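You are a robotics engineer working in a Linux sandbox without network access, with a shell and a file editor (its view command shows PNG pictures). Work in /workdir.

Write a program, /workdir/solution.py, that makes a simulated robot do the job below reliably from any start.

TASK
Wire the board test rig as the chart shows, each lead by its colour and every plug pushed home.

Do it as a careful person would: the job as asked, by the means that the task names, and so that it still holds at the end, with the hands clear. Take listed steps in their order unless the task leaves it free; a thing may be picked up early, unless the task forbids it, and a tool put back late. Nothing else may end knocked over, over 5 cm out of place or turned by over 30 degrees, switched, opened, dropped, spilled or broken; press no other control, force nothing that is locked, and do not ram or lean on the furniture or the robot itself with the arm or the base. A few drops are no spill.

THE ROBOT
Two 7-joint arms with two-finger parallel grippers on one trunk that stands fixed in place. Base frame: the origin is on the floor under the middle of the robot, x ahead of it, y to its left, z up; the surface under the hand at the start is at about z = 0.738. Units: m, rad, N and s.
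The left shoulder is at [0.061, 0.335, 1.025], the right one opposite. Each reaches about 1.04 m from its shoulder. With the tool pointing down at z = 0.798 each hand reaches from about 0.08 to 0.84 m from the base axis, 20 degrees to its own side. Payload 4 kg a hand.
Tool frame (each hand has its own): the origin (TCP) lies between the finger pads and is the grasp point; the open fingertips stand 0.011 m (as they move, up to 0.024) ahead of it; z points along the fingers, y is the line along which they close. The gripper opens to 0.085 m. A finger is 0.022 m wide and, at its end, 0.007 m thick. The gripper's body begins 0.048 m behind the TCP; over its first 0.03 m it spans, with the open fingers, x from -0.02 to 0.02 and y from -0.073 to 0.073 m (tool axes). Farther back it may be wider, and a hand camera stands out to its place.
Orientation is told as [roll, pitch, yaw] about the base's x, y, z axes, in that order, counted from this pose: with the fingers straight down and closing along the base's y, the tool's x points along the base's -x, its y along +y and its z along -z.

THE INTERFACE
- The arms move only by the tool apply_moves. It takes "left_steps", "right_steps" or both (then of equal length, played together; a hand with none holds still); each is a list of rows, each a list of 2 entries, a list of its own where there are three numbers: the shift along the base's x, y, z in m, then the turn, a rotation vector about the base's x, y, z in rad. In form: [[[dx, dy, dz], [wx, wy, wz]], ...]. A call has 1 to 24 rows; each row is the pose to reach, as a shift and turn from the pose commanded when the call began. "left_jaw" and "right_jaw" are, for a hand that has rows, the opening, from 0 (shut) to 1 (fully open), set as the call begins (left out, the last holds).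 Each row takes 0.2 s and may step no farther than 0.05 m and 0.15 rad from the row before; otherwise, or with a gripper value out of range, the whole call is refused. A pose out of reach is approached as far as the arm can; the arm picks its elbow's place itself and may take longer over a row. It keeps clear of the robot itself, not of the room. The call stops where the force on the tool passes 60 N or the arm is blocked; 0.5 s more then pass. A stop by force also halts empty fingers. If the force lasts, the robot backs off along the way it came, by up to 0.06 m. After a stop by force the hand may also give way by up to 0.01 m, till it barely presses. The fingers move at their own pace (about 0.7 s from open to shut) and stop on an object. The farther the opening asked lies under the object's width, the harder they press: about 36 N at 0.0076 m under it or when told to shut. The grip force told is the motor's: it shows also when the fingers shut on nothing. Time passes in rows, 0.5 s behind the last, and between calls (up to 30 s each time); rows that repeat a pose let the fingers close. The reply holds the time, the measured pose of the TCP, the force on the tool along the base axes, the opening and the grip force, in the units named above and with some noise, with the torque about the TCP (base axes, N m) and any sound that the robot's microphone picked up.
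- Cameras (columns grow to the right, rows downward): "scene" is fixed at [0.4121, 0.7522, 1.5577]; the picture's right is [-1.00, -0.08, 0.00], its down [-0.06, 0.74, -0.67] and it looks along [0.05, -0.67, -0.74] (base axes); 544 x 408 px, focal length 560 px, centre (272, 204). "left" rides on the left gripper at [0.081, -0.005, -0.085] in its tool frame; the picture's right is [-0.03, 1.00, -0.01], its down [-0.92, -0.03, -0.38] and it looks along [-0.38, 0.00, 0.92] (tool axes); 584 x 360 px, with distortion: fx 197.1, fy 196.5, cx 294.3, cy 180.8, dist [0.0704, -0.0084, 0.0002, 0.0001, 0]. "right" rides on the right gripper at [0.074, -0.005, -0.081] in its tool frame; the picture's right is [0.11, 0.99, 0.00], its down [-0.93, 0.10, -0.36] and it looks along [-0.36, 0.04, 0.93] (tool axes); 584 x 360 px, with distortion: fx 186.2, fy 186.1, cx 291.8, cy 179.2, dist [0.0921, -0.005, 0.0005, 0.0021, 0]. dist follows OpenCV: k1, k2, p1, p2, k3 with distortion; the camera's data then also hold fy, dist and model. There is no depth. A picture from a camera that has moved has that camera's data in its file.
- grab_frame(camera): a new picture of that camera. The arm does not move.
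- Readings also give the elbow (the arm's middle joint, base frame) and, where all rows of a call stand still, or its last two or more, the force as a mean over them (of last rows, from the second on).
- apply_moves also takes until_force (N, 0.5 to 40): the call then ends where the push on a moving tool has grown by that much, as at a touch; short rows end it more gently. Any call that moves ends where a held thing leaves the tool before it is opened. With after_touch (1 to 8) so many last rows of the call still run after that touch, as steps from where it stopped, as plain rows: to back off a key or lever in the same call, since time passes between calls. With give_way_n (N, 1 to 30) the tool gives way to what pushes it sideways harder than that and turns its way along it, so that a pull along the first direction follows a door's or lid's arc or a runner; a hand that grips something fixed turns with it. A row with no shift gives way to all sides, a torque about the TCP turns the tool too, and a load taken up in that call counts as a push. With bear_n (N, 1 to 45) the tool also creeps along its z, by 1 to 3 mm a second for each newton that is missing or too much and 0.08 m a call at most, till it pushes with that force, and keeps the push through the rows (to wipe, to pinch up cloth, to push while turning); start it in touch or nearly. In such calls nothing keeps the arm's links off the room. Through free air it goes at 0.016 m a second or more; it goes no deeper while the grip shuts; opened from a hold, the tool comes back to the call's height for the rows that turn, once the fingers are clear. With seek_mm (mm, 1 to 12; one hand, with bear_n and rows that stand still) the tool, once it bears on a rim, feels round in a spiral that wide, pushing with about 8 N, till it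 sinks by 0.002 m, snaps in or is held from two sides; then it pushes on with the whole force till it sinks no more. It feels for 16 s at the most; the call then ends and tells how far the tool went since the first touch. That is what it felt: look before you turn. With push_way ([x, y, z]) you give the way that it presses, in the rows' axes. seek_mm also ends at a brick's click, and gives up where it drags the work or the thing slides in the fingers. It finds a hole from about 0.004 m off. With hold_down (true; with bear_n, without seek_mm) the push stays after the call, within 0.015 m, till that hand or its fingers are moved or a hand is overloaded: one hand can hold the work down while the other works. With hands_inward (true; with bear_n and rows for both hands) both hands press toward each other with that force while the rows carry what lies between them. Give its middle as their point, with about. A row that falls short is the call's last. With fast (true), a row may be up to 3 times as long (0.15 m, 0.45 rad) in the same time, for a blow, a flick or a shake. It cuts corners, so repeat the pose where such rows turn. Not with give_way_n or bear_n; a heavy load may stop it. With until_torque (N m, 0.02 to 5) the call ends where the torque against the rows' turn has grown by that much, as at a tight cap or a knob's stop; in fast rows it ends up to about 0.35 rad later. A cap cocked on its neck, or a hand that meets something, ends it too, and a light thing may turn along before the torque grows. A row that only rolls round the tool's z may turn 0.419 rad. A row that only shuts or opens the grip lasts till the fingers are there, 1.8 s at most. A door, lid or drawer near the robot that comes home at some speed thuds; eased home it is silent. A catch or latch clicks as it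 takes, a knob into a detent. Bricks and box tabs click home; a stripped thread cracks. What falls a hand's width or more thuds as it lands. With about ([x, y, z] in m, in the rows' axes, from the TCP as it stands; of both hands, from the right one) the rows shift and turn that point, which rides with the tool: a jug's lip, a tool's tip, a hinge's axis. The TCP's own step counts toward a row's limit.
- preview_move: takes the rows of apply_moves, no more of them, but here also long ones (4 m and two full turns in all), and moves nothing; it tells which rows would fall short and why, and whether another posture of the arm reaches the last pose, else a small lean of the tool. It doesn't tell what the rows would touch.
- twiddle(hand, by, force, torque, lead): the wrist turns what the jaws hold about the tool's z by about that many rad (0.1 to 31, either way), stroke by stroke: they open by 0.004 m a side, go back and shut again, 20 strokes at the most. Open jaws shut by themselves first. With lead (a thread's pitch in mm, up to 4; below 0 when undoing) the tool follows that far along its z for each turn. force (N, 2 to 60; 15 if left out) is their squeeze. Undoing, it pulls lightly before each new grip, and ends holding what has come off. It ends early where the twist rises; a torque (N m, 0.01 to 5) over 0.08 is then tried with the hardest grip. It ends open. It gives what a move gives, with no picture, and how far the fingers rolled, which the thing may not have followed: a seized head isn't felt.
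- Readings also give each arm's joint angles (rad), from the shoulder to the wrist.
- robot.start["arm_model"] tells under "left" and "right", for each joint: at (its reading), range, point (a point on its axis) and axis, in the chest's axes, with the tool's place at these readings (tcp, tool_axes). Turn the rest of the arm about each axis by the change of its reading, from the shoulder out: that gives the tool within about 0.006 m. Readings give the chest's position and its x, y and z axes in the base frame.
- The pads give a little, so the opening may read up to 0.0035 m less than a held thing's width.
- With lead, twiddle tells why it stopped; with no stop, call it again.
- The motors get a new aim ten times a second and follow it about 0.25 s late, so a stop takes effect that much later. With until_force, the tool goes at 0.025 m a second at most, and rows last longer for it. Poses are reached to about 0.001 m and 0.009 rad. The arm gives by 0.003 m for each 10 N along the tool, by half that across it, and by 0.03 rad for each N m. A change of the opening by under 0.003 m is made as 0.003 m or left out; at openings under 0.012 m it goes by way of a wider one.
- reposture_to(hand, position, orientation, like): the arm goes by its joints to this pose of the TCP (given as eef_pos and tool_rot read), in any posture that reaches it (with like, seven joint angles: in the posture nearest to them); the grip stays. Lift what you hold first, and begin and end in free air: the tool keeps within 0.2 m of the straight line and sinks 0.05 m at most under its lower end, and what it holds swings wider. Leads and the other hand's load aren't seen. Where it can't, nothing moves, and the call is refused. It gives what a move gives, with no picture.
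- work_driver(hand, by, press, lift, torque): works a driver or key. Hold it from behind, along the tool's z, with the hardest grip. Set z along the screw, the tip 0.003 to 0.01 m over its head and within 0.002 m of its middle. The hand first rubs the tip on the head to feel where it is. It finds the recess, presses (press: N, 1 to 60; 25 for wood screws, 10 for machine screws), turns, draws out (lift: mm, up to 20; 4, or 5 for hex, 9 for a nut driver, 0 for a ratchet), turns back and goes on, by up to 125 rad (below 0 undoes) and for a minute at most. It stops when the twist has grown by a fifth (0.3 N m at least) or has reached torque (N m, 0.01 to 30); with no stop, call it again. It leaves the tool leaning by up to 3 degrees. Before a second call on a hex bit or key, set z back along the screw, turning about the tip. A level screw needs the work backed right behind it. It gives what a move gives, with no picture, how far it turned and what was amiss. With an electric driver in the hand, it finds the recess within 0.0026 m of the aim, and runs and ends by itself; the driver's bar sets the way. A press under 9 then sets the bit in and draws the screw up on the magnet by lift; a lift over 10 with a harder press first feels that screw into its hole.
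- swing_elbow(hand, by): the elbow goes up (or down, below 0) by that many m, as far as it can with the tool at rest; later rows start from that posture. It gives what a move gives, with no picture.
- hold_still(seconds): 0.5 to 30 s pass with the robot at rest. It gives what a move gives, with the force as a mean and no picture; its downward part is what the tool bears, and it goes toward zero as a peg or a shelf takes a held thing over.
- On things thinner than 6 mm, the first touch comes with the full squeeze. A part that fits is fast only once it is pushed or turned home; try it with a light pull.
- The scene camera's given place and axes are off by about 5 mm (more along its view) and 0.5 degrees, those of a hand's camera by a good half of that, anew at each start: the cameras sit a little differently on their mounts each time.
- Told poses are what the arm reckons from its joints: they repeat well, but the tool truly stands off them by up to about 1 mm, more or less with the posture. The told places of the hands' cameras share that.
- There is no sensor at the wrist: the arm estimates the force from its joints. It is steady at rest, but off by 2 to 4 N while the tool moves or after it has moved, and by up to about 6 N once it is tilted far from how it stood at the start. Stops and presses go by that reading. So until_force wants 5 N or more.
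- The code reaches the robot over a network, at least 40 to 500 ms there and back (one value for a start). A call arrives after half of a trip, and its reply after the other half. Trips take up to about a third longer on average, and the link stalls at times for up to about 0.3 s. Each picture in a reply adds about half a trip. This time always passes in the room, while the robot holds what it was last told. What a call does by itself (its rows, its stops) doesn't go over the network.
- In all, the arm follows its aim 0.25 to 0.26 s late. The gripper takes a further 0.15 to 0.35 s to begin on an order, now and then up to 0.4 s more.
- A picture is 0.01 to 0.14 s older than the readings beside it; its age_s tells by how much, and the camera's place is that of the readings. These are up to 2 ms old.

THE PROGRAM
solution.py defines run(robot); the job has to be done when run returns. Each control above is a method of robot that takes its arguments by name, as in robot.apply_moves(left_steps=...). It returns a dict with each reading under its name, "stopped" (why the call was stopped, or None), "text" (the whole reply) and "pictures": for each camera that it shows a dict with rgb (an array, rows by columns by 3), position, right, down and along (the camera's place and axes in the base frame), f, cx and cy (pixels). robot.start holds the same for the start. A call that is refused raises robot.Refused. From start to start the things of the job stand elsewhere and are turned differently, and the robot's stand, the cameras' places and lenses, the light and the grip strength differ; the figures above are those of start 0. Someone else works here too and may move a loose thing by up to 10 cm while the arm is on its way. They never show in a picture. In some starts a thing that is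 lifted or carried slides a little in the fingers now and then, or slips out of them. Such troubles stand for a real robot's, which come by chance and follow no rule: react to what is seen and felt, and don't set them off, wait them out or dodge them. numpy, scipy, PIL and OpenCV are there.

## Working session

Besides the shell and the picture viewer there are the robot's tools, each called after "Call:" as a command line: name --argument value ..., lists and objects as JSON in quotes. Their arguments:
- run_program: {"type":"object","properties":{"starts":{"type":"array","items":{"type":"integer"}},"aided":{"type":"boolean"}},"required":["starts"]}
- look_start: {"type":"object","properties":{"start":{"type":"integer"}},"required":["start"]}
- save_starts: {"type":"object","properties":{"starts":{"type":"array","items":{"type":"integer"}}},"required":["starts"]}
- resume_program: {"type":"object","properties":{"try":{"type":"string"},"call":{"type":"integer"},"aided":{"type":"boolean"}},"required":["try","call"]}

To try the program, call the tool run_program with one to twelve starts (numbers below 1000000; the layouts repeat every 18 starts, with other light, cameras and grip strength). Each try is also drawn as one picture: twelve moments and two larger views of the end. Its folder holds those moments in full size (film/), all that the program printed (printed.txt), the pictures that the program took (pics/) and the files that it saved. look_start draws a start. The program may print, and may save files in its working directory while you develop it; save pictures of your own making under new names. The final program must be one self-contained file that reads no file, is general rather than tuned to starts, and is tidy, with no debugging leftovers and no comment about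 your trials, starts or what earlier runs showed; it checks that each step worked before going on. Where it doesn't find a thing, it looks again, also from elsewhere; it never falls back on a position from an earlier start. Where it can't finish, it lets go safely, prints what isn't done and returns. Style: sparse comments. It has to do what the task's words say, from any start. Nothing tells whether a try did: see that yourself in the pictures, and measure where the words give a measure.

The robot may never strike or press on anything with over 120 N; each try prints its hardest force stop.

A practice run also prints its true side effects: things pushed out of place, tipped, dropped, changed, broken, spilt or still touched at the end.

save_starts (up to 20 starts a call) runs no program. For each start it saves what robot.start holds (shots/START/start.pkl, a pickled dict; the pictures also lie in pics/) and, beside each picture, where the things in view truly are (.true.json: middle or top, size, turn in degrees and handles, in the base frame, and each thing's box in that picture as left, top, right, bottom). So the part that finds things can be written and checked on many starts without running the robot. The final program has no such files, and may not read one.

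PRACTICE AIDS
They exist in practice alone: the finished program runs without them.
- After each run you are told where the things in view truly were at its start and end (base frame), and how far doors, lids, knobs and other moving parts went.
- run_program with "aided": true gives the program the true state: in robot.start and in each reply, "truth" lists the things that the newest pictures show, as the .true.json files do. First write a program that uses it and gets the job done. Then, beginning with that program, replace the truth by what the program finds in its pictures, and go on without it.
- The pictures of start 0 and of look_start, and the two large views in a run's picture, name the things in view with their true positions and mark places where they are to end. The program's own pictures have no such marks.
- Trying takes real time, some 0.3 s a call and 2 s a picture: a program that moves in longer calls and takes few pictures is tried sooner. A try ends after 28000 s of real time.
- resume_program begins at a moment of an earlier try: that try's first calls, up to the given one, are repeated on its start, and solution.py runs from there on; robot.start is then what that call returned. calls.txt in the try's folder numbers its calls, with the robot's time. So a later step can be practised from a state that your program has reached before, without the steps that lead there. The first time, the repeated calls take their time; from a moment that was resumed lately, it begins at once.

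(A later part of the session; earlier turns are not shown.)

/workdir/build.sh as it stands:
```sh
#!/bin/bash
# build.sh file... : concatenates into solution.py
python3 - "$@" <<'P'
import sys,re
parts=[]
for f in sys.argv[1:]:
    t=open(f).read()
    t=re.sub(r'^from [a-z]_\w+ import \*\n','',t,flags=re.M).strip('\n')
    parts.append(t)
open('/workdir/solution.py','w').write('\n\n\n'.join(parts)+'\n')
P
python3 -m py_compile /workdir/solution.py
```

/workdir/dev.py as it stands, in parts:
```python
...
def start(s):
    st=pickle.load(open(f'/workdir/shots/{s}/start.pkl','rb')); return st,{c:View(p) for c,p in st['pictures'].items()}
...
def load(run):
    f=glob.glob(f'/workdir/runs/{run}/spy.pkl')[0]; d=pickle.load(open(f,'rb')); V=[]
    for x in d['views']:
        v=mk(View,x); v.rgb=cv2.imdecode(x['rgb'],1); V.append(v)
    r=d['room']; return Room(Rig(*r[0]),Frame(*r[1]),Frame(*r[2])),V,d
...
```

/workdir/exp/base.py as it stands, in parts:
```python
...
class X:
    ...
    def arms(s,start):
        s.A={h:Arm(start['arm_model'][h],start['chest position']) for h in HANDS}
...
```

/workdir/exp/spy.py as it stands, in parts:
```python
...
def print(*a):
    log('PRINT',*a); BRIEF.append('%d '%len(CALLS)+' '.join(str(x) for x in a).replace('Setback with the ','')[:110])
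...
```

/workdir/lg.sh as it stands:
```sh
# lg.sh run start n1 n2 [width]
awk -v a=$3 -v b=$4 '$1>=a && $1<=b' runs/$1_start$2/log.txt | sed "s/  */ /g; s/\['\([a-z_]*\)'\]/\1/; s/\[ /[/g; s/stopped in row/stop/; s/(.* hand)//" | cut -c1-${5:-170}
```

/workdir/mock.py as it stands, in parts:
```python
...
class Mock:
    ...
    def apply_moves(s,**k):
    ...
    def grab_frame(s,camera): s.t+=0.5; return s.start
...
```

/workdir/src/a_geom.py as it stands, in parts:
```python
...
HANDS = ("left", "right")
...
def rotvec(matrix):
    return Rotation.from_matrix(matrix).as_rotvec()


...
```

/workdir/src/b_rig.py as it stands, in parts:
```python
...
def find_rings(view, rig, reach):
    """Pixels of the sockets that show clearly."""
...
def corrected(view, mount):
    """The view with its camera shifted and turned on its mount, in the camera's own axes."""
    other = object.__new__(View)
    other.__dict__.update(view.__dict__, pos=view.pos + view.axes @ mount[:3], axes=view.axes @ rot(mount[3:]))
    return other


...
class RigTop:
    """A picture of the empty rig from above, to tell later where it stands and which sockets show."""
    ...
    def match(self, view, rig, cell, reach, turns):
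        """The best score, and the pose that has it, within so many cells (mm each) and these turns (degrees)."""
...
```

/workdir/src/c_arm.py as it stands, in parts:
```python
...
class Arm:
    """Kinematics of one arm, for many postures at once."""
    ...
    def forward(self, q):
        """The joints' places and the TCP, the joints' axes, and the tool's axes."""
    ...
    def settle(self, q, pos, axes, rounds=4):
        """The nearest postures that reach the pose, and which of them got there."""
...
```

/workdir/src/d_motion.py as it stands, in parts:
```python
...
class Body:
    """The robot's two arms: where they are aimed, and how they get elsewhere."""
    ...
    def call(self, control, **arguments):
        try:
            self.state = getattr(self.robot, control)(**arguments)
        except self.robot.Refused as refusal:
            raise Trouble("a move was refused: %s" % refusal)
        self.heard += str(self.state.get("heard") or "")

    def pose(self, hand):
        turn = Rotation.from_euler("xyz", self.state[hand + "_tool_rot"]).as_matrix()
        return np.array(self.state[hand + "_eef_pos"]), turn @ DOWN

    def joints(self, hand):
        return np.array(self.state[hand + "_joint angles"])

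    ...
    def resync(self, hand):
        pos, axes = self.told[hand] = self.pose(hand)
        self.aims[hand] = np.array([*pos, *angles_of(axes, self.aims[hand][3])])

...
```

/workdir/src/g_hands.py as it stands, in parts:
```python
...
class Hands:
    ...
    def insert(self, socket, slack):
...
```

```bash
cd /workdir && python3 ev.py '027*' | cut -c1-900; cat rp.py | head -30; sed -n 1,40p dev.py
```

```text
027_start36: 193:caught*2 304:free_lead 322:redd/ Setback with the red lead: the lead is caught.@pull 339:free_lead 356:redd/noway@pull 364:rig[-2.8 -0.8] 1.0 494:take_cord 495:gren/NO1@take 

027_start43: 27:/ Looking again, as the rig's sockets don't show.@ 73:free_lead 91:grey/ Setback with the grey lead: the lead is caught.@pull 172:free_lead*2 246:rig[ 0.2 -1.8] 1.0 261:yelw/ Setback with the yellow lead: the lead is caught.@pull 308:unplug 313:pop 325:gren/ Setback with the green lead: its second plug had to be laid out anew.@leave_plug 339:unplug 344:pop 358:gren/ Setback with the green lead: its second plug had to be laid out anew.@leave_plug 415:rig[-4.7  2. ] 0.0 446:LEANT@hand_overBLOCKED@hand_over*2 448:blue/and): the arm was blocked; the commanded pose is now the measured one.@hand_over 449:LEANT@lay_asideBLOCKED@lay_aside 450:blue/and): the arm was blocked; the commanded pose is now the measured one.@lay_aside 451:LEANT@clear_hands*3 456:LEANT@clear_handsBLOCKED@clear_hands 456:blue/arm on something outside); the commanded pose is now the measured one.@clear_hand

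027_start44: 41:free_lead 59:grey/ Setback with the grey lead: the lead is caught.@pull 67:rig[-4.1  2. ] 1.5 113:blue/NOSEAT@push_home 176:redd/NOSEAT@push_home*2 466:free_lead 486:grey/ Setback with the grey lead: the lead is caught.@pull 494:rig[-5.3  2.5] 1.0 602:redd/NOSEAT@push_home 628:free_lead 646:grey/ Setback with the grey lead: the lead is caught.@pull 654:rig[-4.2  1.7] 1.5 664:free_lead 682:grey/ Setback with the grey lead: the lead is caught.@pull 690:rig[-3.8  1. ] 1.0 700:free_lead 722:grey/ Setback with the grey lead: the rig can't be gripped.@free_lead 740:free_lead 753:TRACEBACK 

027_start45: 94:caught*4 102:pop 103:whie/ Setback with the white lead: a plug was heard coming out.@leave_plug 117:unplug 122:whie/badhold@unplug 136:unplug 141:whie/badhold@unplug 158:unplug 163:whie/badhold@unplug 177:unplug 182:whie/badhold@unplug 196:unplug 201:whie/badhold@unplug 215:unplug 220:whie/badhold@unplug 234:unplug 239:whie/badhold@unplug 256:free_lead 313:rig[-2.9  0.3] 1.0 374:redd/NOSEAT@push_home 426:unplug 431:pop 443:blue/ Setback with the blue lead: its second plug had to be laid out anew.@leave_plug 525:gren/NOSEAT@push_home 704:redd/NOSEAT@push_home 705:TRACEBACK 

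027_start47: 82:whie/NOSEAT@push_home*2 171:free_lead 189:yelw/ Setback with the yellow lead: the lead is caught.@pull 233:unplug 238:pop 250:whie/ Setback with the white lead: its second plug had to be laid out anew.@leave_plug 304:whie/NOSEAT@push_home 335:whie/badhold@hand_over 388:free_lead 406:grey/ Setback with the grey lead: the lead is caught.@pull 414:rig[-2.8  0.8] 1.0 424:free_lead 442:grey/ Setback with the grey lead: the lead is caught.@pull 460:free_lead*3 767:redd/noway@pull 775:rig[-4.9 -1.5] 1.0 780:TRACEBACK 

027_start50: 84:grey/NOSEAT@push_home 152:reach@leave_plug 247:unplug 252:pop 264:gren/ Setback with the green lead: its second plug had to be laid out anew.@leave_plug 282:gren/badhold@hand_over 283:thud 284:gren/DROP@lay_aside 298:unplug 303:pop 316:gren/ Setback with the green lead: its second plug had to be laid out anew.@leave_plug 372:rig[-8.  -6.4] 3.0 374:rigNone None 398:blue/NOSEAT@push_home 410:rig[8.7 5.2] -3.0 416:take_cord 426:blue/NO1@pull 456:thud 527:blue/NOSEAT@push_home 544:unplug 549:pop 553:rig[-9.8 -4.9] 3.5 555:rigNone None 581:blue/NOSEAT@push_home 594:rig[9.7 5.2] -3.5 604:thud 671:grey/NOSEAT@push_home 683:rig[-12.1  -9. ] -0.5 689:unplug 694:BLOCKED@unplug 694:TRACEBACK 

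027_start52: 44:whie/badhold@pull 62:free_lead 80:grey/ Setback with the grey lead: the lead is caught.@pull 88:rig[-2.4  0.7] 1.0 99:free_lead 117:grey/ Setback with the grey lead: the lead is caught.@pull 281:free_lead 299:grey/ Setback with the grey lead: the lead is caught.@pull 317:free_lead 335:grey/ Setback with the grey lead: the lead is caught.@pull 343:rig[-5.2 -1.4] 1.5 353:free_lead 372:grey/ Setback with the grey lead: the lead is caught.@pull 379:rig[-2.6  0.1] 1.0 390:free_lead 408:grey/ Setback with the grey lead: the lead is caught.@pull 415:rig[-2.8 -0.9] 1.0 425:free_lead 443:yelw/ Setback with the yellow lead: the lead is caught.@pull 451:rig[-2.6 -0.6] 1.0 461:free_lead 479:yelw/ Setback with the yellow lead: the lead is caught.@pull 497:free_lead 515:grey/ Setback with the grey lead: the lead is caught.@pull 523:rig[-3.4  0.3] 0.5 592:free_lead 610:grey/ Setback wit

027_start53: 266:gren/NOSEAT@push_home 353:free_lead 370:yelw/noway@free_lead 508:free_lead 526:yelw/ Setback with the yellow lead: the lead is caught.@pull 533:rig[-2.8 -0.3] 1.0 544:yelw/badhold@pick 561:free_lead 579:yelw/ Setback with the yellow lead: the lead is caught.@pull 586:rig[-3.4  0.6] 1.0 598:free_lead 616:yelw/ Setback with the yellow lead: the lead is caught.@pull 623:rig[-3.4 -0.5] 1.0 633:free_lead 661:rig[-3.8 -0.7] 1.0 

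# replay helper: at(run,n) -> Body in the state after call n
from mock import *
import collections
def at(run,n):
    room,V,d=load(run); k=int(run.split('start')[1]); b=Body(None,start(k%18)[0])
    log=open(f'runs/{run}/log.txt').read()
    for name,kw,r,st in d['calls'][:n]:
        if 'clock' in r:
            b.state=r
            for h in HANDS: b.resync(h)
    b.room=room; room.filled=dict([v for v in V if v.n<=n][-1].filled); b.mounts=d['mounts']; return b,V,d
def whys(b,hand,paths,q0=None,rival=None):
    C=collections.Counter()
    for p in paths:
        p=np.array([b.aims[hand],*p] if q0 is None else p); q=(b.joints(hand) if q0 is None else q0)[None]; w=None
        for k,(a,c) in enumerate(zip(p,p[1:])):
            for aim in np.linspace(a,c,16):
                q,ok=b.arms[hand].settle(q,aim[None,:3],aim_axes(aim[None])); w=why(b,hand,q[0],rival) or (None if ok[0] else 'reach')
                if w: break
            if w: break
        C[k,w]+=1
    return dict(C)
def whyat(b,hand,aim): return dict(collections.Counter(why(b,hand,q) for q in b.arms[hand].inverse(aim[:3],aim_axes(aim))))
import sys; sys.path.insert(0,'/workdir/src')
from h_job import *
import pickle,time
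np.set_printoptions(precision=4,suppress=True,linewidth=200)
D=np.radians
rp,M0=pickle.load(open('/workdir/cal0.pkl','rb')); RIG0=Rig(*rp)
def views(run):
    L=pickle.load(open(f'/workdir/runs/{run}/log.pkl','rb'))
    out=[]
    for l in L:
        (c,p),=l['pictures'].items()
        v=View(p); v=corrected(v,M0[c]) if c in M0 else v; v.l=l; out.append(v)
    return out
def patch(v,c,ex,ey,hx,hy,res=0.0002,tick=0.005):
    a=np.arange(-hx,hx,res); b=np.arange(-hy,hy,res)
    P=np.array(c)+a[None,:,None]*np.array(ex)+b[:,None,None]*np.array(ey)
    im=v.sample(P)[0][...,::-1].copy()
    for k in range(-int(hx/tick),int(hx/tick)+1):
        X=int((k*tick+hx)/res); cv2.line(im,(X,0),(X,8),(255,0,255)); cv2.putText(im,str(round(k*tick*1000)),(X-8,20),0,0.3,(255,255,255))
    for k in range(-int(hy/tick),int(hy/tick)+1):
        Y=int((k*tick+hy)/res); cv2.line(im,(0,Y),(8 if k else 16,Y),(255,0,255))
    return im
def grid(ims,cols,out='/workdir/tmp/a.png'):
    H=max(i.shape[0] for i in ims);W=max(i.shape[1] for i in ims)
    ims=[cv2.copyMakeBorder(i,0,H-i.shape[0]+2,0,W-i.shape[1]+2,0) for i in ims]
    while len(ims)%cols: ims.append(np.zeros_like(ims[0]))
    cv2.imwrite(out,np.vstack([np.hstack(ims[i:i+cols]) for i in range(0,len(ims),cols)]))
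def tri(obs):
    r=least_squares(lambda p:np.concatenate([v.project(p)-uv for v,uv in obs]),obs[0][0].pos+obs[0][0].rays(obs[0][1])*0.3)
    return r.x,np.abs(r.fun).max().round(1)
def start(s):
    st=pickle.load(open(f'/workdir/shots/{s}/start.pkl','rb')); return st,{c:View(p) for c,p in st['pictures'].items()}
def top(im): return np.ascontiguousarray(im[::-1,::-1,::-1] if im.ndim==3 else im[::-1,::-1])
def mk(cls,d):
    o=object.__new__(cls); o.__dict__.update(d); return o
def sv(s):
    rig,V,M=pickle.load(open(f'/workdir/tmp/sv{s}.pkl','rb')); return rig,V
SV=[19,20,21,22,23,24,25,34]
import json,glob
def truth(s):
```

```bash
cd /workdir && sed -n 40,70p dev.py | grep -n "def load" -A12; cat > tmp/sc.py <<'E'
import sys; sys.path.insert(0,'/workdir')
from dev import *
for run in sys.argv[1:]:
    room,V,d=load(run)
    sv=[v for v in V if v.tag=='survey' and v.camera!='scene']
    first=[v for v in V if v.tag!='survey' and v.rig][0]; rig=Rig(*first.rig)
    cl=[corrected(v,d['mounts'][v.camera]) for v in sv[:-1]]
    cl=[v for v in cl if len(find_rings(v,rig,0.004))>=4 and v.width<0.03]
    top_=RigTop(cl,rig); out=[]
    for v in V:
        if v.tag in('insert','check_rig','free_lead'):
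            r=Rig(*v.rig)
            near,far=[top_.match(v,s,1,7,np.arange(-2,2.1,0.5)) for s in (r,top_.match(v,r,5,30,np.arange(-39,40,3))[1])]
            out.append('%s%d%s'%(v.tag[0],near[0]*100,'' if abs(far[0]-near[0])<0.02 else '/%d'%(far[0]*100)))
    print(run,' '.join(out))
E
(python3 tmp/sc.py 027_start36 027_start50 & python3 tmp/sc.py 027_start53 027_start47; wait)
```

```text
16:def load(run):
17-    f=glob.glob(f'/workdir/runs/{run}/spy.pkl')[0]; d=pickle.load(open(f,'rb')); V=[]
18-    for x in d['views']:
19-        v=mk(View,x); v.rgb=cv2.imdecode(x['rgb'],1); V.append(v)
20-    r=d['room']; return Room(Rig(*r[0]),Frame(*r[1]),Frame(*r[2])),V,d
21-def pic(v,sc=1,plugs=()):
22-    im=draw(v,plugs,sc) if v.camera!='scene' else cv2.resize(v.rgb[...,::-1],None,fx=sc*.88,fy=sc*.88,interpolation=cv2.INTER_AREA if sc<1 else cv2.INTER_CUBIC)
23-    cv2.putText(im,'%d %s %s %s'%(v.n,v.camera[0],v.tag,v.colour),(3,12),0,0.45,(255,0,255)); return im
24-def body_at(run,n):
25-    room,V,d=load(run); st=start(int(run.split('start')[1])%18)[0]; b=Body(None,st); b.room=room; b.mounts=d['mounts']
26-    b.state=[c[2] for c in d['calls'][:n] if 'clock' in c[2]][-1]
27-    for h in HANDS:
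28-        b.aims[h][3]=2.6; b.resync(h); v=[v for v in V if v.camera==h][-1]; b.eyes[h]=(v.pos-v.tool[0])@v.tool[1]
027_start36 i83 i94 i94 i81 i93 i90 i90 i90 f77 c87 f77 c87 i88 i80 i77 i70 c79 i78 i78 c77
027_start50 i92 c94 i82 i83 i92 i90 i83 i86 c89 c85 i82 c88 i85 i0/66 i49/52 c80/88 c89 i91 i85 c86 i55/62 i48 c78/88 i79 i69 c0/88
027_start53 i95 i75 i88 i84 i83 i90 i90 c89 i89 i91 f77 c86 i74 i82 i80 i70 f78 c81 c81 f77 c81 f78 c81 f79 i78 i78 i82 c78
027_start47 i95 c93 i94 c93 f88 c93 i82 i81 c93 i87 c93 c92 i89 f85 c92 f86 c92 f83 i90 i90 f83 i95 i89 i81 i75 i86 i85 f81 c82
```

```bash
cd /workdir && ls runs/028*/ runs/028*/pics | head -30; cat runs/028*/printed.txt | cut -c1-200 | head -50; ls exp; tail -45 solution.py
```

```text
runs/028_start44/:
calls.txt
film
film.png
pics
printed.txt
solution.py

runs/028_start44/pics:
072_scene.json
072_scene.png
075_scene.json
075_scene.png
0 101.7 [672.2, 19.0, 776.3] [1.1, -1.3, 1.8] 
up22 104.0 [665.3, 21.9, 777.6] [2.3, 5.4, -12.5] 
hold 105.6 [665.3, 21.7, 778.1] [1.3, 4.3, -14.8] 
hold 107.2 [665.2, 21.7, 778.3] [2.6, 3.0, -13.4] 
hold 109.8 [665.2, 21.5, 778.8] [2.6, 2.7, -17.5] 
hold 113.5 [665.1, 21.2, 779.5] [3.5, 2.3, -16.6] 
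rows 116.1 [665.1, 21.1, 779.9] [0.3, 2.9, -15.9] 
up10 117.5 [665.3, 20.9, 780.3] [7.2, 4.9, -17.3] 
hold 120.2 [665.3, 20.7, 780.7] [5.7, 5.1, -14.3] 
pull 132.6 [658.0, 339.7, 963.6] [-0.6, -1.2, -0.5] 
 132.6 [663.3, 18.3, 786.4] [-4.4, 0.8, -12.2] 
down 135.1 [663.9, 18.3, 787.0] [-24.7, -9.8, 13.7] 
hold 136.8 [664.0, 18.6, 786.6] [-23.1, -9.5, 14.2] 
hold 139.4 [664.1, 19.2, 785.5] [-21.5, -7.9, 12.7] 
base.py
dbg.py
e1.py
e2.py
e3.py
e4.py
e5.py
ho.py
spy.py
import numpy as np
def run(robot):
    def P(t,r,h='right'): print(t,round(r['clock'],1),np.round(np.array(r[h+'_eef_pos'])*1000,1).tolist(),r[h+'_wrist_force'],(r['stopped'] or '')[:40])
    Z=[0,0,0]
    P('0',robot.start)
    P('up22',robot.apply_moves(right_steps=[[[0,0,0.00275*(i+1)],Z] for i in range(8)]))
    for s in (1,1,2,3): P('hold',robot.hold_still(seconds=s))
    P('rows',robot.apply_moves(right_steps=[[Z,Z]]*10))
    P('up10',robot.apply_moves(right_steps=[[[0,0,0.0025*(i+1)],Z] for i in range(4)]))
    P('hold',robot.hold_still(seconds=2))
    robot.grab_frame(camera='scene')
    r=robot.apply_moves(left_steps=[[[0,0,0.03],Z]]+[[[0.005*i,0.027*i,0.03+0.025*i],Z] for i in range(1,8)],until_force=16); P('pull',r,'left'); P('',r)
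    robot.grab_frame(camera='scene')
    P('down',robot.apply_moves(right_steps=[[[0,0,-0.004*(i+1)],Z] for i in range(8)]))
    for s in (1,2): P('hold',robot.hold_still(seconds=s))
```

```bash
cd /workdir && bash lg.sh 027 52 56 82 190; bash lg.sh 027 45 252 280 190; sed -n 68,76p runs/027_start52/calls.txt | cut -c1-150
```

```text
56 134s take 
58 148s pick left grey/barrel10 [0.5945 0.3651 0.7515] hd91 s0.90 0.024 
61 154s pick left [0.5944 0.3813 0.7712] F [-0.6 2.4 1.3] w 0.0101 
61 154s pull [0.5942 0.3806 0.8009 4.7328 0. 0. ] [0.5846 0.3452 0.826 4.9105 0.7 0. ] [0.544 0.5477 0.9999 4.9105 0.7 0. ] [0.464 0.3439 1.1834 4.7124 -0.4 0. ]
62 159s pull left [0.5835 0.3513 0.8321] F [0.7 -0.4 1.5] w 0.0101 stop 9 : the force on the tool changed by as much as was asked; the commanded pose now lies on the row's line, as far along
62 159s free_lead [0.5942 0.3806 0.7709 4.7328 0. 0. ]
65 167s rig [1. -0.3] 0.0 
68 174s free_lead right [0.5955 0.2104 0.7887] F [-0.3 -1.5 1.1] w 0.0839 
69 176s free_lead right [0.5919 0.2097 0.7898] F [10.2 3.6 -8.6] w 0.0839 
69 176s pull [0.5942 0.3806 0.8109 4.7328 0. 0. ] [0.518 0.5368 0.9755 4.7328 0.4 0. ]
70 182s pull left [0.5698 0.4304 0.8637] F [0.3 1.3 -1. ] w 0.0097 stop 4 : the force on the tool changed by as much as was asked; the commanded pose now lies on the row's line, as far along
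71 184s free_lead right [0.5914 0.2088 0.7925] F [-7. -9.8 19.1] w 0.0839 
80 200s PRINT Setback with the grey lead: the lead is caught.
80 200s clear_hands
252 640s pick left grey/barrel10 [0.6945 0.1642 0.7411] hd88 s0.92 0.024 
255 646s pick left [0.6954 0.1798 0.7601] F [0. -0.4 -2.3] w 0.0096 
255 646s pull [0.6952 0.1797 0.7905 4.6688 0. 0. ] [0.7141 0.1369 0.8284 4.3829 0.7 0. ] [0.776 0.3178 0.9895 4.3829 0.7 0. ] [0.529 0.2376 1.173 4.7124 -0.4 0. ]
256 651s pull left [0.7174 0.1449 0.8364] F [-0.2 -4.2 -2.2] w 0.0096 stop 9 : the force on the tool changed by as much as was asked; the commanded pose now lies on the row's line, as far al
256 651s free_lead [0.6952 0.1797 0.7605 4.6688 0. 0. ]
259 659s rig [-0.3 -1. ] 0.5 
262 665s free_lead right [0.6484 0.0229 0.7793] F [-1.5 -1.4 -0.6] w 0.0844 
263 668s free_lead right [0.6476 0.0232 0.7813] F [9.5 5.8 -21.4] w 0.084 
263 668s pull [0.6952 0.1797 0.8005 4.6688 0. 0. ] [0.6544 0.3572 0.9642 4.6688 0.4 0. ]
265 682s free_lead right [0.6438 0.0231 0.785 ] F [-9.6 -5.8 1.9] w 0.084 
268 688s pull [0.6544 0.3572 0.9942 4.6688 0.4 0. ] [0.6544 0.3572 1.0242 4.6688 0.4 0. ] [0.6384 0.3123 1.072 4.6833 0. 0. ] [0.6063 0.2225 1.1675 4.7124 -0.8 0. ]
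270 700s hand_over DC OUT [0.0024 0.0399 0.035 ]
277 717s hand_over right [0.4923 0.0269 1.2135] F [-1.6 -1. -1. ] w 0.01 
280 724s lay_out 
68 173.8 s apply_moves
69 176.2 s apply_moves
70 182.1 s apply_moves
71 184.3 s apply_moves
72 186.7 s apply_moves
73 188.3 s apply_moves
74 190.1 s apply_moves
75 193.9 s apply_moves
76 196.5 s apply_moves
```

```bash
cd /workdir && cat > solution.py <<'E'
import numpy as np
def run(robot):
    def P(t,r,h='right'): print(t,round(r['clock'],1),np.round(np.array(r[h+'_eef_pos'])*1000,1).tolist(),r[h+'_tool_rot'],r[h+'_wrist_force'],r[h+'_width'],(r['stopped'] or '')[:40]); return r[h+'_eef_pos'][2]
    Z=[0,0,0]
    z0=P('0',robot.start)
    robot.grab_frame(camera='scene'); robot.grab_frame(camera='right')
    for n in (20,24,26,28,30,32,34,36):
        z=P('bear%d'%n,robot.apply_moves(right_steps=[[Z,Z]]*6,bear_n=n,push_way=[0,0,1]))
        if z>z0+0.012: break
    robot.grab_frame(camera='scene'); robot.grab_frame(camera='right')
    r=robot.apply_moves(left_steps=[[[0,0,0.03],Z]]+[[[-0.0109*i,0.0223*i,0.03+0.025*i],Z] for i in range(1,8)],until_force=16); P('pull',r,'left'); P('',r)
    robot.grab_frame(camera='scene'); robot.grab_frame(camera='right')
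    for n in (3,3,3):
        P('down',robot.apply_moves(right_steps=[[Z,Z]]*10,bear_n=n,push_way=[0,0,-1]))
    robot.grab_frame(camera='scene'); robot.grab_frame(camera='right')
E
```

```text
(no output)
```

Call:
resume_program --try "027_start52" --call 68

```text
start 52: the program ran to its end; ended at 216 s after 20 calls; force stops 0; side effects: test rig is still touched; rig grey lead a is still touched; picture: runs/029_start52/film.png
truly, at the start (base frame, m): grey test lead middle [0.62, 0.265, 0.749]; grey barrel plug middle [0.596, 0.37, 0.751], turned 5.0 degrees; grey barrel plug middle [0.635, 0.37, 0.751], turned -178.0 degrees; red test lead middle [0.374, 0.283, 0.749]; red banana plug middle [0.337, 0.386, 0.751], turned 11.0 degrees; red banana plug middle [0.377, 0.394, 0.751], turned -169.0 degrees; yellow test lead middle [0.461, 0.17, 0.748]; yellow banana plug middle [0.393, 0.257, 0.751], turned 25.0 degrees; yellow banana plug middle [0.429, 0.276, 0.751], turned -147.0 degrees; black test lead middle [0.548, -0.229, 0.749]; black banana plug middle [0.645, -0.177, 0.751], turned -76.0 degrees; black banana plug middle [0.654, -0.216, 0.751], turned 105.0 degrees; blue test lead middle [0.673, -0.344, 0.75]; blue banana plug middle [0.77, -0.285, 0.751], turned 140.0 degrees; blue banana plug middle [0.74, -0.281, 0.751], turned 133.0 degrees; green test lead middle [0.495, -0.375, 0.749]
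truly, at the end (base frame, m): grey test lead middle [0.547, 0.348, 0.822]; grey barrel plug middle [0.525, 0.501, 0.932], turned 83.0 degrees; grey barrel plug middle [0.61, 0.245, 0.751], turned 118.0 degrees; red test lead middle [0.375, 0.281, 0.749]; red banana plug middle [0.337, 0.386, 0.751], turned 12.0 degrees; red banana plug middle [0.378, 0.39, 0.751], turned -170.0 degrees; yellow test lead middle [0.446, 0.157, 0.748]; yellow banana plug middle [0.385, 0.235, 0.751], turned 4.0 degrees; yellow banana plug middle [0.43, 0.276, 0.751], turned -154.0 degrees; black test lead middle [0.548, -0.229, 0.749]; black banana plug middle [0.645, -0.177, 0.751], turned -76.0 degrees; black banana plug middle [0.654, -0.216, 0.751], turned 105.0 degrees; blue test lead middle [0.673, -0.344, 0.75]; blue banana plug middle [0.77, -0.285, 0.751], turned 140.0 degrees; blue banana plug middle [0.74, -0.281, 0.751], turned 133.0 degrees; green test lead middle [0.495, -0.375, 0.749]
0 173.8 [595.7, 210.5, 788.7] [0.006, 0.6, -1.197] [-0.3, -1.5, 1.1] 0.0839 
bear20 176.6 [592.3, 209.2, 789.7] [-0.011, 0.594, -1.194] [10.5, 6.4, -13.2] 0.0839 
bear24 179.1 [586.8, 207.2, 790.9] [-0.017, 0.595, -1.178] [-2.7, -2.6, -0.1] 0.0839 stopped in row 6 (right hand): the arm w
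bear26 181.1 [583.6, 205.7, 791.7] [-0.026, 0.597, -1.171] [9.0, 3.4, -9.9] 0.0839 
bear28 183.6 [577.6, 203.5, 793.0] [-0.052, 0.595, -1.168] [1.7, -1.7, -2.7] 0.0842 stopped in row 6 (right hand): the arm w
bear30 186.1 [573.7, 201.7, 793.9] [-0.056, 0.595, -1.155] [1.9, -3.4, -2.4] 0.0842 stopped in row 6 (right hand): the arm w
bear32 188.6 [569.4, 200.0, 795.7] [-0.063, 0.595, -1.144] [0.4, -1.1, -7.9] 0.0842 stopped in row 6 (right hand): the arm w
bear34 191.1 [564.0, 197.7, 797.3] [-0.077, 0.597, -1.131] [-5.0, -2.4, -10.3] 0.0846 stopped in row 6 (right hand): the arm w
bear36 193.6 [558.6, 195.6, 798.4] [-0.089, 0.599, -1.121] [-3.7, -2.8, -7.7] 0.0846 stopped in row 6 (right hand): the arm w
pull 206.0 [524.8, 512.7, 953.8] [-0.003, -0.012, -1.56] [-1.0, -4.7, -4.8] 0.0101 stopped in row 8 (left hand): the force 
 206.0 [559.5, 197.5, 799.8] [-0.059, 0.6, -1.109] [-2.6, -5.4, -0.3] 0.0842 stopped in row 8 (left hand): the force 
down 209.7 [558.4, 198.9, 798.1] [-0.051, 0.601, -1.101] [0.4, -3.1, 5.3] 0.0842 
down 212.5 [558.3, 199.5, 797.3] [-0.046, 0.602, -1.098] [-3.0, -2.9, 4.5] 0.0842 
down 215.3 [558.2, 199.6, 797.2] [-0.042, 0.602, -1.094] [-3.0, -1.0, 1.8] 0.0842
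```

```bash
cd /workdir && ls runs/029_start52/pics | grep png; python3 - <<'E'
import cv2,glob,numpy as np
f=sorted(glob.glob('runs/029_start52/pics/*scene.png'))
ims=[cv2.resize(cv2.imread(x)[130:340,60:330],None,fx=2,fy=2,interpolation=cv2.INTER_CUBIC) for x in f[:3]]
cv2.imwrite('tmp/a.png',np.hstack(ims))
E
```

```text
088_scene.png
089_right.png
100_scene.png
101_right.png
104_scene.png
105_right.png
109_scene.png
110_right.png
```

View /workdir/tmp/a.png

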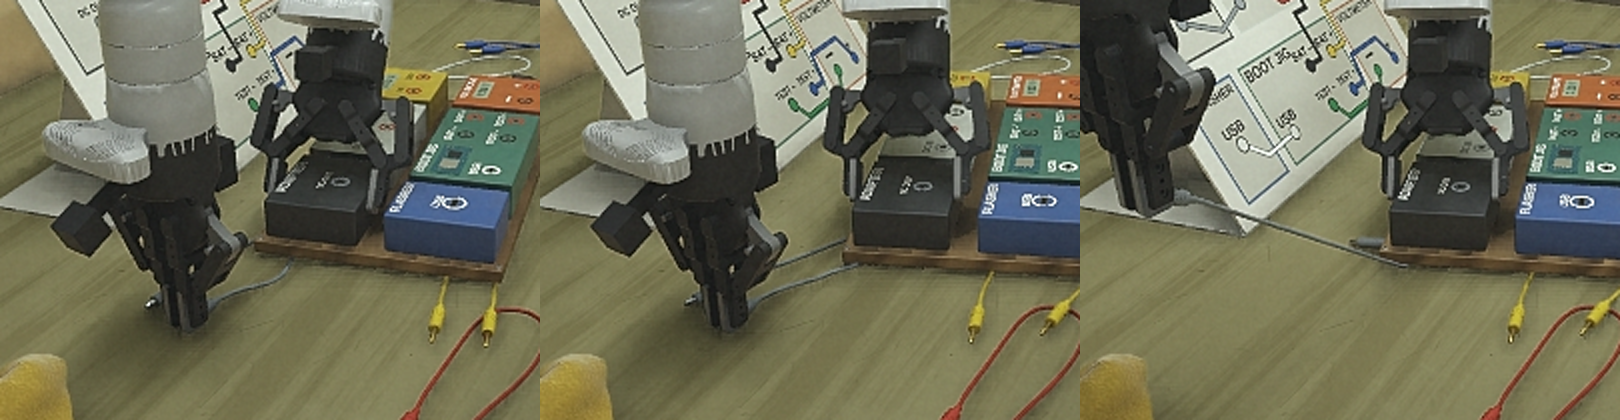

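```bash
cd /workdir && cat src/c_arm.py | sed -n 1,45p; cat > tmp/stiff.py <<'E'
import sys; sys.path.insert(0,'/workdir')
from dev import *
from scipy.optimize import nnls
S=[]
for f in sorted(glob.glob('/workdir/runs/02[67]*/spy.pkl')):
    d=pickle.load(open(f,'rb')); k=int(f.split('start')[1].split('/')[0]); b=Body(None,start(k%18)[0]); C=[c for c in d['calls'] if 'clock' in c[2]]
    for p,c in zip(C,C[1:]):
        st=c[1].get('right_steps')
        if c[3]==['free_lead'] and st and abs(st[-1][0][2]-0.022)<1e-6 and not c[2]['stopped']:
            b.state=p[2]; p0,R0=b.pose('right'); w0=np.r_[p[2]['right_wrist_force'],p[2]['right_wrist_torque']]; q0=b.joints('right')
            b.state=c[2]; p1,R1=b.pose('right'); w=np.r_[c[2]['right_wrist_force'],c[2]['right_wrist_torque']]; q=b.joints('right')
            P,H,R=b.arms['right'].forward(q0[None]); qc=b.arms['right'].settle(q0[None],P[:,7]+[0,0,0.022],R)[0][0]
            J=np.vstack([np.cross(H[0],P[0,7]-P[0,:7]).T,H[0].T])
            S.append((J,w,np.r_[p1-p0-[0,0,.022],rotvec(R1@R0.T)],q-qc))
            print(k,'reach %.2f'%np.linalg.norm((p0-b.arms['right'].shoulder)[:2]),'pitch %.2f'%np.arccos(-R0[2,2]),((p1-p0)*1000).round(1),w.round(1),((q-qc)*1000).round(0),(J.T@w).round(1))
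pickle.dump(S,open('/workdir/tmp/S.pkl','wb'))
E
python3 tmp/stiff.py | awk 'NR%2==1' | sed 's/  */ /g'
```

```text
from b_room import *


def turns(axis, angles):
    """Rotation matrices about one axis for many angles."""
    k = np.cross(np.eye(3), axis)
    angles = np.asarray(angles)[..., None, None]
    return np.eye(3) + np.sin(angles) * k + (1 - np.cos(angles)) * (k @ k)


class Arm:
    """Kinematics of one arm, for many postures at once."""

    def __init__(self, model, chest):
        self.limits = np.array(model["range"])
        self.points = np.array(model["point"] + [model["tcp"]]) + chest
        self.hinges = np.array([unit(a) for a in model["axis"]])
        self.tool = np.array(model["tool_axes"]).T
        points, hinges, tool = self.forward(-np.array([model["at"]]))
        self.points, self.hinges, self.tool = points[0], hinges[0], tool[0]
        self.signs = np.sign(self.hinges.sum(1))
        self.shoulder = self.points[1]
        self.upper, self.fore, self.hand = np.diff(self.points[1::2, 2])

    def forward(self, q):
        """The joints' places and the TCP, the joints' axes, and the tool's axes."""
        turn = np.broadcast_to(np.eye(3), (len(q), 3, 3))
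        points, hinges = [np.broadcast_to(self.points[0], (len(q), 3))], []
        for j in range(7):
            hinges.append(turn @ self.hinges[j])
            turn = turn @ turns(self.hinges[j], q[:, j])
            points.append(points[-1] + turn @ (self.points[j + 1] - self.points[j]))
        return np.stack(points, 1), np.stack(hinges, 1), turn @ self.tool

    def settle(self, q, pos, axes, rounds=4):
        """The nearest postures that reach the pose, and which of them got there."""
        for _ in range(rounds):
            points, hinges, tool = self.forward(q)
            twist = 0.5 * np.cross(tool, np.broadcast_to(axes, tool.shape), axis=1).sum(2)
            error = np.concatenate([pos - points[:, 7], 0.3 * twist], 1)
            jac = np.concatenate([np.cross(hinges, points[:, 7:] - points[:, :7]), 0.3 * hinges], 2)
            gram = jac.transpose(0, 2, 1) @ jac + 1e-4 * np.eye(6)
            q = q + np.clip((jac @ np.linalg.solve(gram, error[..., None]))[..., 0], -0.4, 0.4)
        return q, np.linalg.norm(error, axis=1) < 0.003

36 reach 0.73 pitch 0.30 [-1. -0.2 2. ] [ 8.7 8.3 -17.9 0. -0.9 -0.5] [ -2. 31. -4. -8. 0. -11. 1.] [-0.1 9.4 0.2 0.4 0.1 -3.6 -0.2]
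43 reach 0.79 pitch 0.45 [-1.1 -0.3 0.6] [ 9.9 10.1 -12.1 0.3 -0.2 -0. ] [ -5. 32. -9. -10. -2. -6. 1.] [-1.1 5.9 0.4 -1. -0.2 -3.1 0.1]
43 reach 0.79 pitch 0.46 [-0.8 0.1 1.3] [ 5.8 11.3 -13.3 0.2 -0.4 -0.5] [ 1. 25. 4. 12. -2. -29. 5.] [ 1.5 7.3 0.2 0. -0.1 -2.4 -0.2]
44 reach 0.70 pitch 0.45 [-7.2 2.5 2. ] [ 3. 8.3 -14.7 -0.3 -0.6 -0.1] [ 5. 25. -9. 12. -2. -22. 20.] [ 3.9 8.2 -1.3 1.6 0.1 -1.2 0.2]
44 reach 0.69 pitch 0.30 [-5.1 1.7 2.3] [ 4.8 6.4 -17.9 0. -0.4 -0. ] [ 7. 25. 5. 9. 1. -19. 11.] [ 2. 9.9 1.4 2.1 0.5 -1.7 0.1]
45 reach 0.69 pitch 0.30 [-0.8 0.3 2. ] [ 9.5 5.8 -21.4 0.2 -0.2 0.2] [ 6. 29. 11. 2. 14. 23. -13.] [ 0.3 10.9 4.1 0.9 1.1 1.3 0.2]
47 reach 0.71 pitch 0.30 [-0.2 -0.4 1.7] [ 12.6 10.2 -18.6 -0.4 -0.2 -0.6] [ -6. 33. -5. -10. -4. -9. 8.] [-1.8 9.3 1.7 -0.8 0.2 -3.7 -0.5]
47 reach 0.71 pitch 0.45 [ 0.4 -0.7 2.5] [ 6.9 9.5 -20.8 -0.4 -0.8 -0.5] [ -2. 34. -3. -12. -2. -2. 7.] [ 0.8 11.4 0.7 1.4 0.4 -1.9 -0.1]
47 reach 0.71 pitch 0.30 [-0.9 -0.5 1.7] [ 11.4 12.1 -20.3 -0. -0.3 -0.4] [ -2. 32. -5. -1. -5. -16. 7.] [-0.1 10. 0. -0.8 -0.4 -3.6 -0.3]
52 reach 0.76 pitch 0.60 [-0.5 -0.6 1.5] [16. 8.9 -8.3 -0.4 1.1 0.7] [ -1. 31. -2. -9. 1. -10. 3.] [-3.2 3. 2.3 -2.3 0.6 -4.3 -0.1]
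52 reach 0.76 pitch 0.60 [-3.4 -1.2 1.3] [10.1 6.1 -6.1 -0.2 0.6 0.9] [ 1. 31. -1. -8. 2. -4. 6.] [-1.4 2.3 1.3 -1.3 0.5 -2.6 0.4]
52 reach 0.75 pitch 0.60 [-3.7 -1.1 1.5] [ 2.3 3.4 -15.7 0.9 -0.8 -0.9] [ 1. 19. -5. 19. 0. -27. 17.] [-0.4 9.4 2.3 2.6 1.4 -2.7 -0.1]
52 reach 0.75 pitch 0.45 [-2.6 -1.4 2.2] [ 6.6 5.3 -14.7 0.7 -0.6 -0.5] [ 1. 31. -1. -9. 0. -2. 4.] [-1.5 7.8 2.3 0.9 1.3 -3.5 -0. ]
52 reach 0.74 pitch 0.45 [-3.3 -1.2 1.2] [ 7.6 6.5 -11.7 -0.3 -0.1 0.4] [ 3. 25. 3. 5. 0. -15. 9.] [-0.5 6.1 2.5 0. 1.7 -2.6 0.4]
53 reach 0.73 pitch 0.30 [-0.3 -0.1 1. ] [ 10.7 13. -14.2 -0.4 0.1 0.7] [ 2. 31. -1. -8. 1. -16. 1.] [-0. 6.5 0.6 -2. 0.3 -3.8 0.7]
53 reach 0.73 pitch 0.30 [-4.3 0.9 1. ] [ 7.5 11.1 -16.9 0.4 -0.4 0.3] [ -1. 28. -12. -2. 1. -14. 10.] [ 0.5 8.3 -1.1 -0.8 -0.6 -3.4 0.4]
53 reach 0.73 pitch 0.30 [-2.6 -0.2 1.4] [ 7.7 11.6 -16.5 0.2 0.1 0.4] [ -0. 31. -8. -6. 0. -12. 6.] [ 0.5 8.2 -1.3 -0.7 -0.7 -3. 0.3]
```

```bash
cd /workdir && cat > exp/e6.py <<'E'
def run(robot):
    b=object.__new__(Body); b.robot=robot; b.state=robot.start; b.heard=''; b.told={}; b.aims={h:np.zeros(6) for h in HANDS}
    import pickle
    st=pickle.load(open('/workdir/shots/16/start.pkl','rb')) if 'arm_model' not in robot.start else robot.start
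    b.arms={h:Arm(st['arm_model'][h],st['chest position']) for h in HANDS}
    for h in HANDS: b.resync(h)
    def P(t,h='right'):
        r=b.state; print(t,round(r['clock'],1),np.round(np.array(r[h+'_eef_pos'])*1000,1).tolist(),r[h+'_tool_rot'],r[h+'_wrist_force'],(r['stopped'] or '')[30:60]); return r[h+'_eef_pos'][2]
    z0=P('0')
    p,H,R=b.arms['right'].forward(b.joints('right')[None]); J=np.vstack([np.cross(H[0],p[0,7]-p[0,:7]).T,H[0].T])
    give=(J/np.array([300,300,300,300,200,200,100]))@J[2]
    print(give*1000)
    robot.grab_frame(camera='scene')
    for n in (10,6,5,4,3,3,3):
        b.call('apply_moves',right_steps=[[(give[:3]*n).tolist(),(give[3:]*n).tolist()]])
        if P('up%d'%n)>z0+0.01 or b.state['stopped']: break
    robot.grab_frame(camera='scene')
    b.call('apply_moves',left_steps=[[[0,0,0.015],[0,0,0]]]+[[[-0.013*i,0.027*i,0.015+0.012*i],[0,0,0]] for i in range(1,8)],until_force=16); P('pull','left'); P('')
    robot.grab_frame(camera='scene')
E
./build.sh src/a_geom.py src/b_rig.py src/b_room.py src/c_arm.py src/d_motion.py exp/e6.py
```

```text
(no output)
```

Call:
resume_program --try "027_start52" --call 68

```text
start 52: the program ran to its end; ended at 188 s after 6 calls; force stops 0; side effects: test rig is still touched; rig grey lead a is still touched; picture: runs/030_start52/film.png
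truly, at the start (base frame, m): grey test lead middle [0.62, 0.265, 0.749]; grey barrel plug middle [0.596, 0.37, 0.751], turned 5.0 degrees; grey barrel plug middle [0.635, 0.37, 0.751], turned -178.0 degrees; red test lead middle [0.374, 0.283, 0.749]; red banana plug middle [0.337, 0.386, 0.751], turned 11.0 degrees; red banana plug middle [0.377, 0.394, 0.751], turned -169.0 degrees; yellow test lead middle [0.461, 0.17, 0.748]; yellow banana plug middle [0.393, 0.257, 0.751], turned 25.0 degrees; yellow banana plug middle [0.429, 0.276, 0.751], turned -147.0 degrees; black test lead middle [0.548, -0.229, 0.749]; black banana plug middle [0.645, -0.177, 0.751], turned -76.0 degrees; black banana plug middle [0.654, -0.216, 0.751], turned 105.0 degrees; blue test lead middle [0.673, -0.344, 0.75]; blue banana plug middle [0.77, -0.285, 0.751], turned 140.0 degrees; blue banana plug middle [0.74, -0.281, 0.751], turned 133.0 degrees; green test lead middle [0.495, -0.375, 0.749]
truly, at the end (base frame, m): grey test lead middle [0.563, 0.371, 0.788]; grey barrel plug middle [0.508, 0.544, 0.845], turned 65.0 degrees; grey barrel plug middle [0.654, 0.253, 0.751], turned 111.0 degrees; red test lead middle [0.374, 0.284, 0.749]; red banana plug middle [0.337, 0.386, 0.751], turned 11.0 degrees; red banana plug middle [0.377, 0.394, 0.751], turned 11.0 degrees; yellow test lead middle [0.461, 0.17, 0.748]; yellow banana plug middle [0.393, 0.257, 0.751], turned 25.0 degrees; yellow banana plug middle [0.43, 0.276, 0.751], turned -153.0 degrees; black test lead middle [0.548, -0.229, 0.749]; black banana plug middle [0.654, -0.216, 0.751], turned 105.0 degrees; blue test lead middle [0.673, -0.344, 0.75]; blue banana plug middle [0.77, -0.285, 0.751], turned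 140.0 degrees; blue banana plug middle [0.74, -0.281, 0.751], turned 133.0 degrees; green test lead middle [0.495, -0.375, 0.749]; green banana plug middle [0.571, -0.305, 0.751], turned 136.0 degrees
0 173.8 [595.7, 210.5, 788.7] [0.006, 0.6, -1.197] [-0.3, -1.5, 1.1] 
[ 0.67205362  0.79287307  2.37204819  2.91890075 -2.12678365 -0.52968845]
up10 175.2 [596.0, 210.7, 788.8] [0.002, 0.607, -1.201] [-3.9, -10.1, -6.2] 
up6 176.7 [596.6, 211.7, 789.0] [-0.004, 0.615, -1.204] [-3.0, -0.5, -0.9]  the arm was blocked; the comm
pull 187.9 [507.8, 556.2, 865.8] [0.002, -0.012, -1.555] [1.1, -4.5, -2.6] the force on the tool changed 
 187.9 [596.5, 212.0, 789.0] [0.004, 0.616, -1.204] [-0.7, -1.2, 1.7] the force on the tool changed
```

```bash
cd /workdir && cat > tmp/un.py <<'E'
import pickle,numpy as np,sys
for f in sys.argv[1:]:
    d=pickle.load(open(f'/workdir/runs/{f}/spy.pkl','rb')); C=[c for c in d['calls'] if 'clock' in c[2]]; n=0
    for i,c in enumerate(C):
        if c[1].get('bear_n',0)>20 and n<7:
            h='left' if 'left_steps' in c[1] else 'right'; z=c[2][h+'_eef_pos'][2]; n+=1
            print('S' if 'seek_mm' in c[1] else 'B',c[1]['bear_n'],*['| d%.0f z%.1f F%.0f w%.0f'%(x[1][h+'_steps'][-1][0][2]*1000,(x[2][h+'_eef_pos'][2]-z)*1000,x[2][h+'_wrist_force'][2],x[2][h+'_width']*1000) for x in C[i:i+4] if h+'_steps' in x[1]])
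E
python3 tmp/un.py 027_start36 026_start2; grep -h "bear_n" runs/026_start2/log.txt | head -2 | cut -c1-600
```

```text
B 28 | d0 z0.0 F18 w16 | d5 z0.0 F10 w16 | d0 z0.1 F-0 w30 | d70 z66.1 F-3 w30
B 28 | d0 z0.0 F24 w12 | d7 z0.0 F14 w12 | d0 z0.1 F1 w26 | d70 z62.6 F-1 w26
B 28 | d0 z0.0 F15 w10 | d4 z0.1 F9 w10 | d0 z0.1 F1 w24 | d70 z62.8 F-2 w24
B 28 | d0 z0.0 F24 w10 | d7 z0.0 F15 w10 | d0 z-0.1 F-0 w24 | d70 z59.8 F-2 w24
B 28 | d0 z0.0 F26 w10 | d7 z0.0 F15 w10 | d21 z11.9 F-1 w10 | d6 z17.5 F-2 w10
B 34 | d0 z0.0 F26 w10 | d7 z0.0 F15 w10 | d21 z9.6 F-4 w10 | d8 z18.3 F-3 w10
B 45 | d0 z0.0 F22 w10 | d6 z0.0 F14 w10 | d0 z0.0 F1 w24 | d70 z16.6 F-3 w24
S 28 | d0 z0.0 F7 w16 | d2 z0.2 F4 w16 | d0 z-6.5 F36 w16 | d10 z-5.7 F19 w16
B 45 | d0 z0.0 F36 w16 | d10 z0.8 F19 w16 | d0 z0.9 F-1 w28 | d118 z108.8 F-0 w28
S 28 | d0 z0.0 F6 w12 | d2 z0.0 F5 w12 | d0 z-6.1 F29 w12 | d8 z-5.6 F18 w12
B 45 | d0 z0.0 F29 w12 | d8 z0.5 F18 w12 | d0 z0.4 F-2 w24 | d118 z103.2 F-1 w24
S 28 | d0 z0.0 F-1 w10 | d0 z-0.1 F-2 w22 | d116 z115.1 F-1 w22 | d71 z186.1 F-3 w22
S 28 | d0 z0.0 F-2 w10 | d0 z0.0 F-2 w22 | d113 z112.2 F-4 w22 | d35 z147.0 F-1 w19
S 28 | d0 z0.0 F-0 w10 | d0 z0.0 F-0 w22 | d116 z115.4 F-1 w22 | d70 z185.9 F-1 w22
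57 158s   ['push_home'] left [0.5318 0.191  0.8305] F [ 1.5 -1.1  7.3] w 0.0159 {'bear_n': 28, 'seek_mm': 4} the left tool went since the first touch: [-0.0004, 0.0002, -0.0022]
59 160s   ['push_home'] left [0.5326 0.1909 0.824 ] F [-6.3  1.1 36.1] w 0.0159 {'bear_n': 45} heard: snap
```

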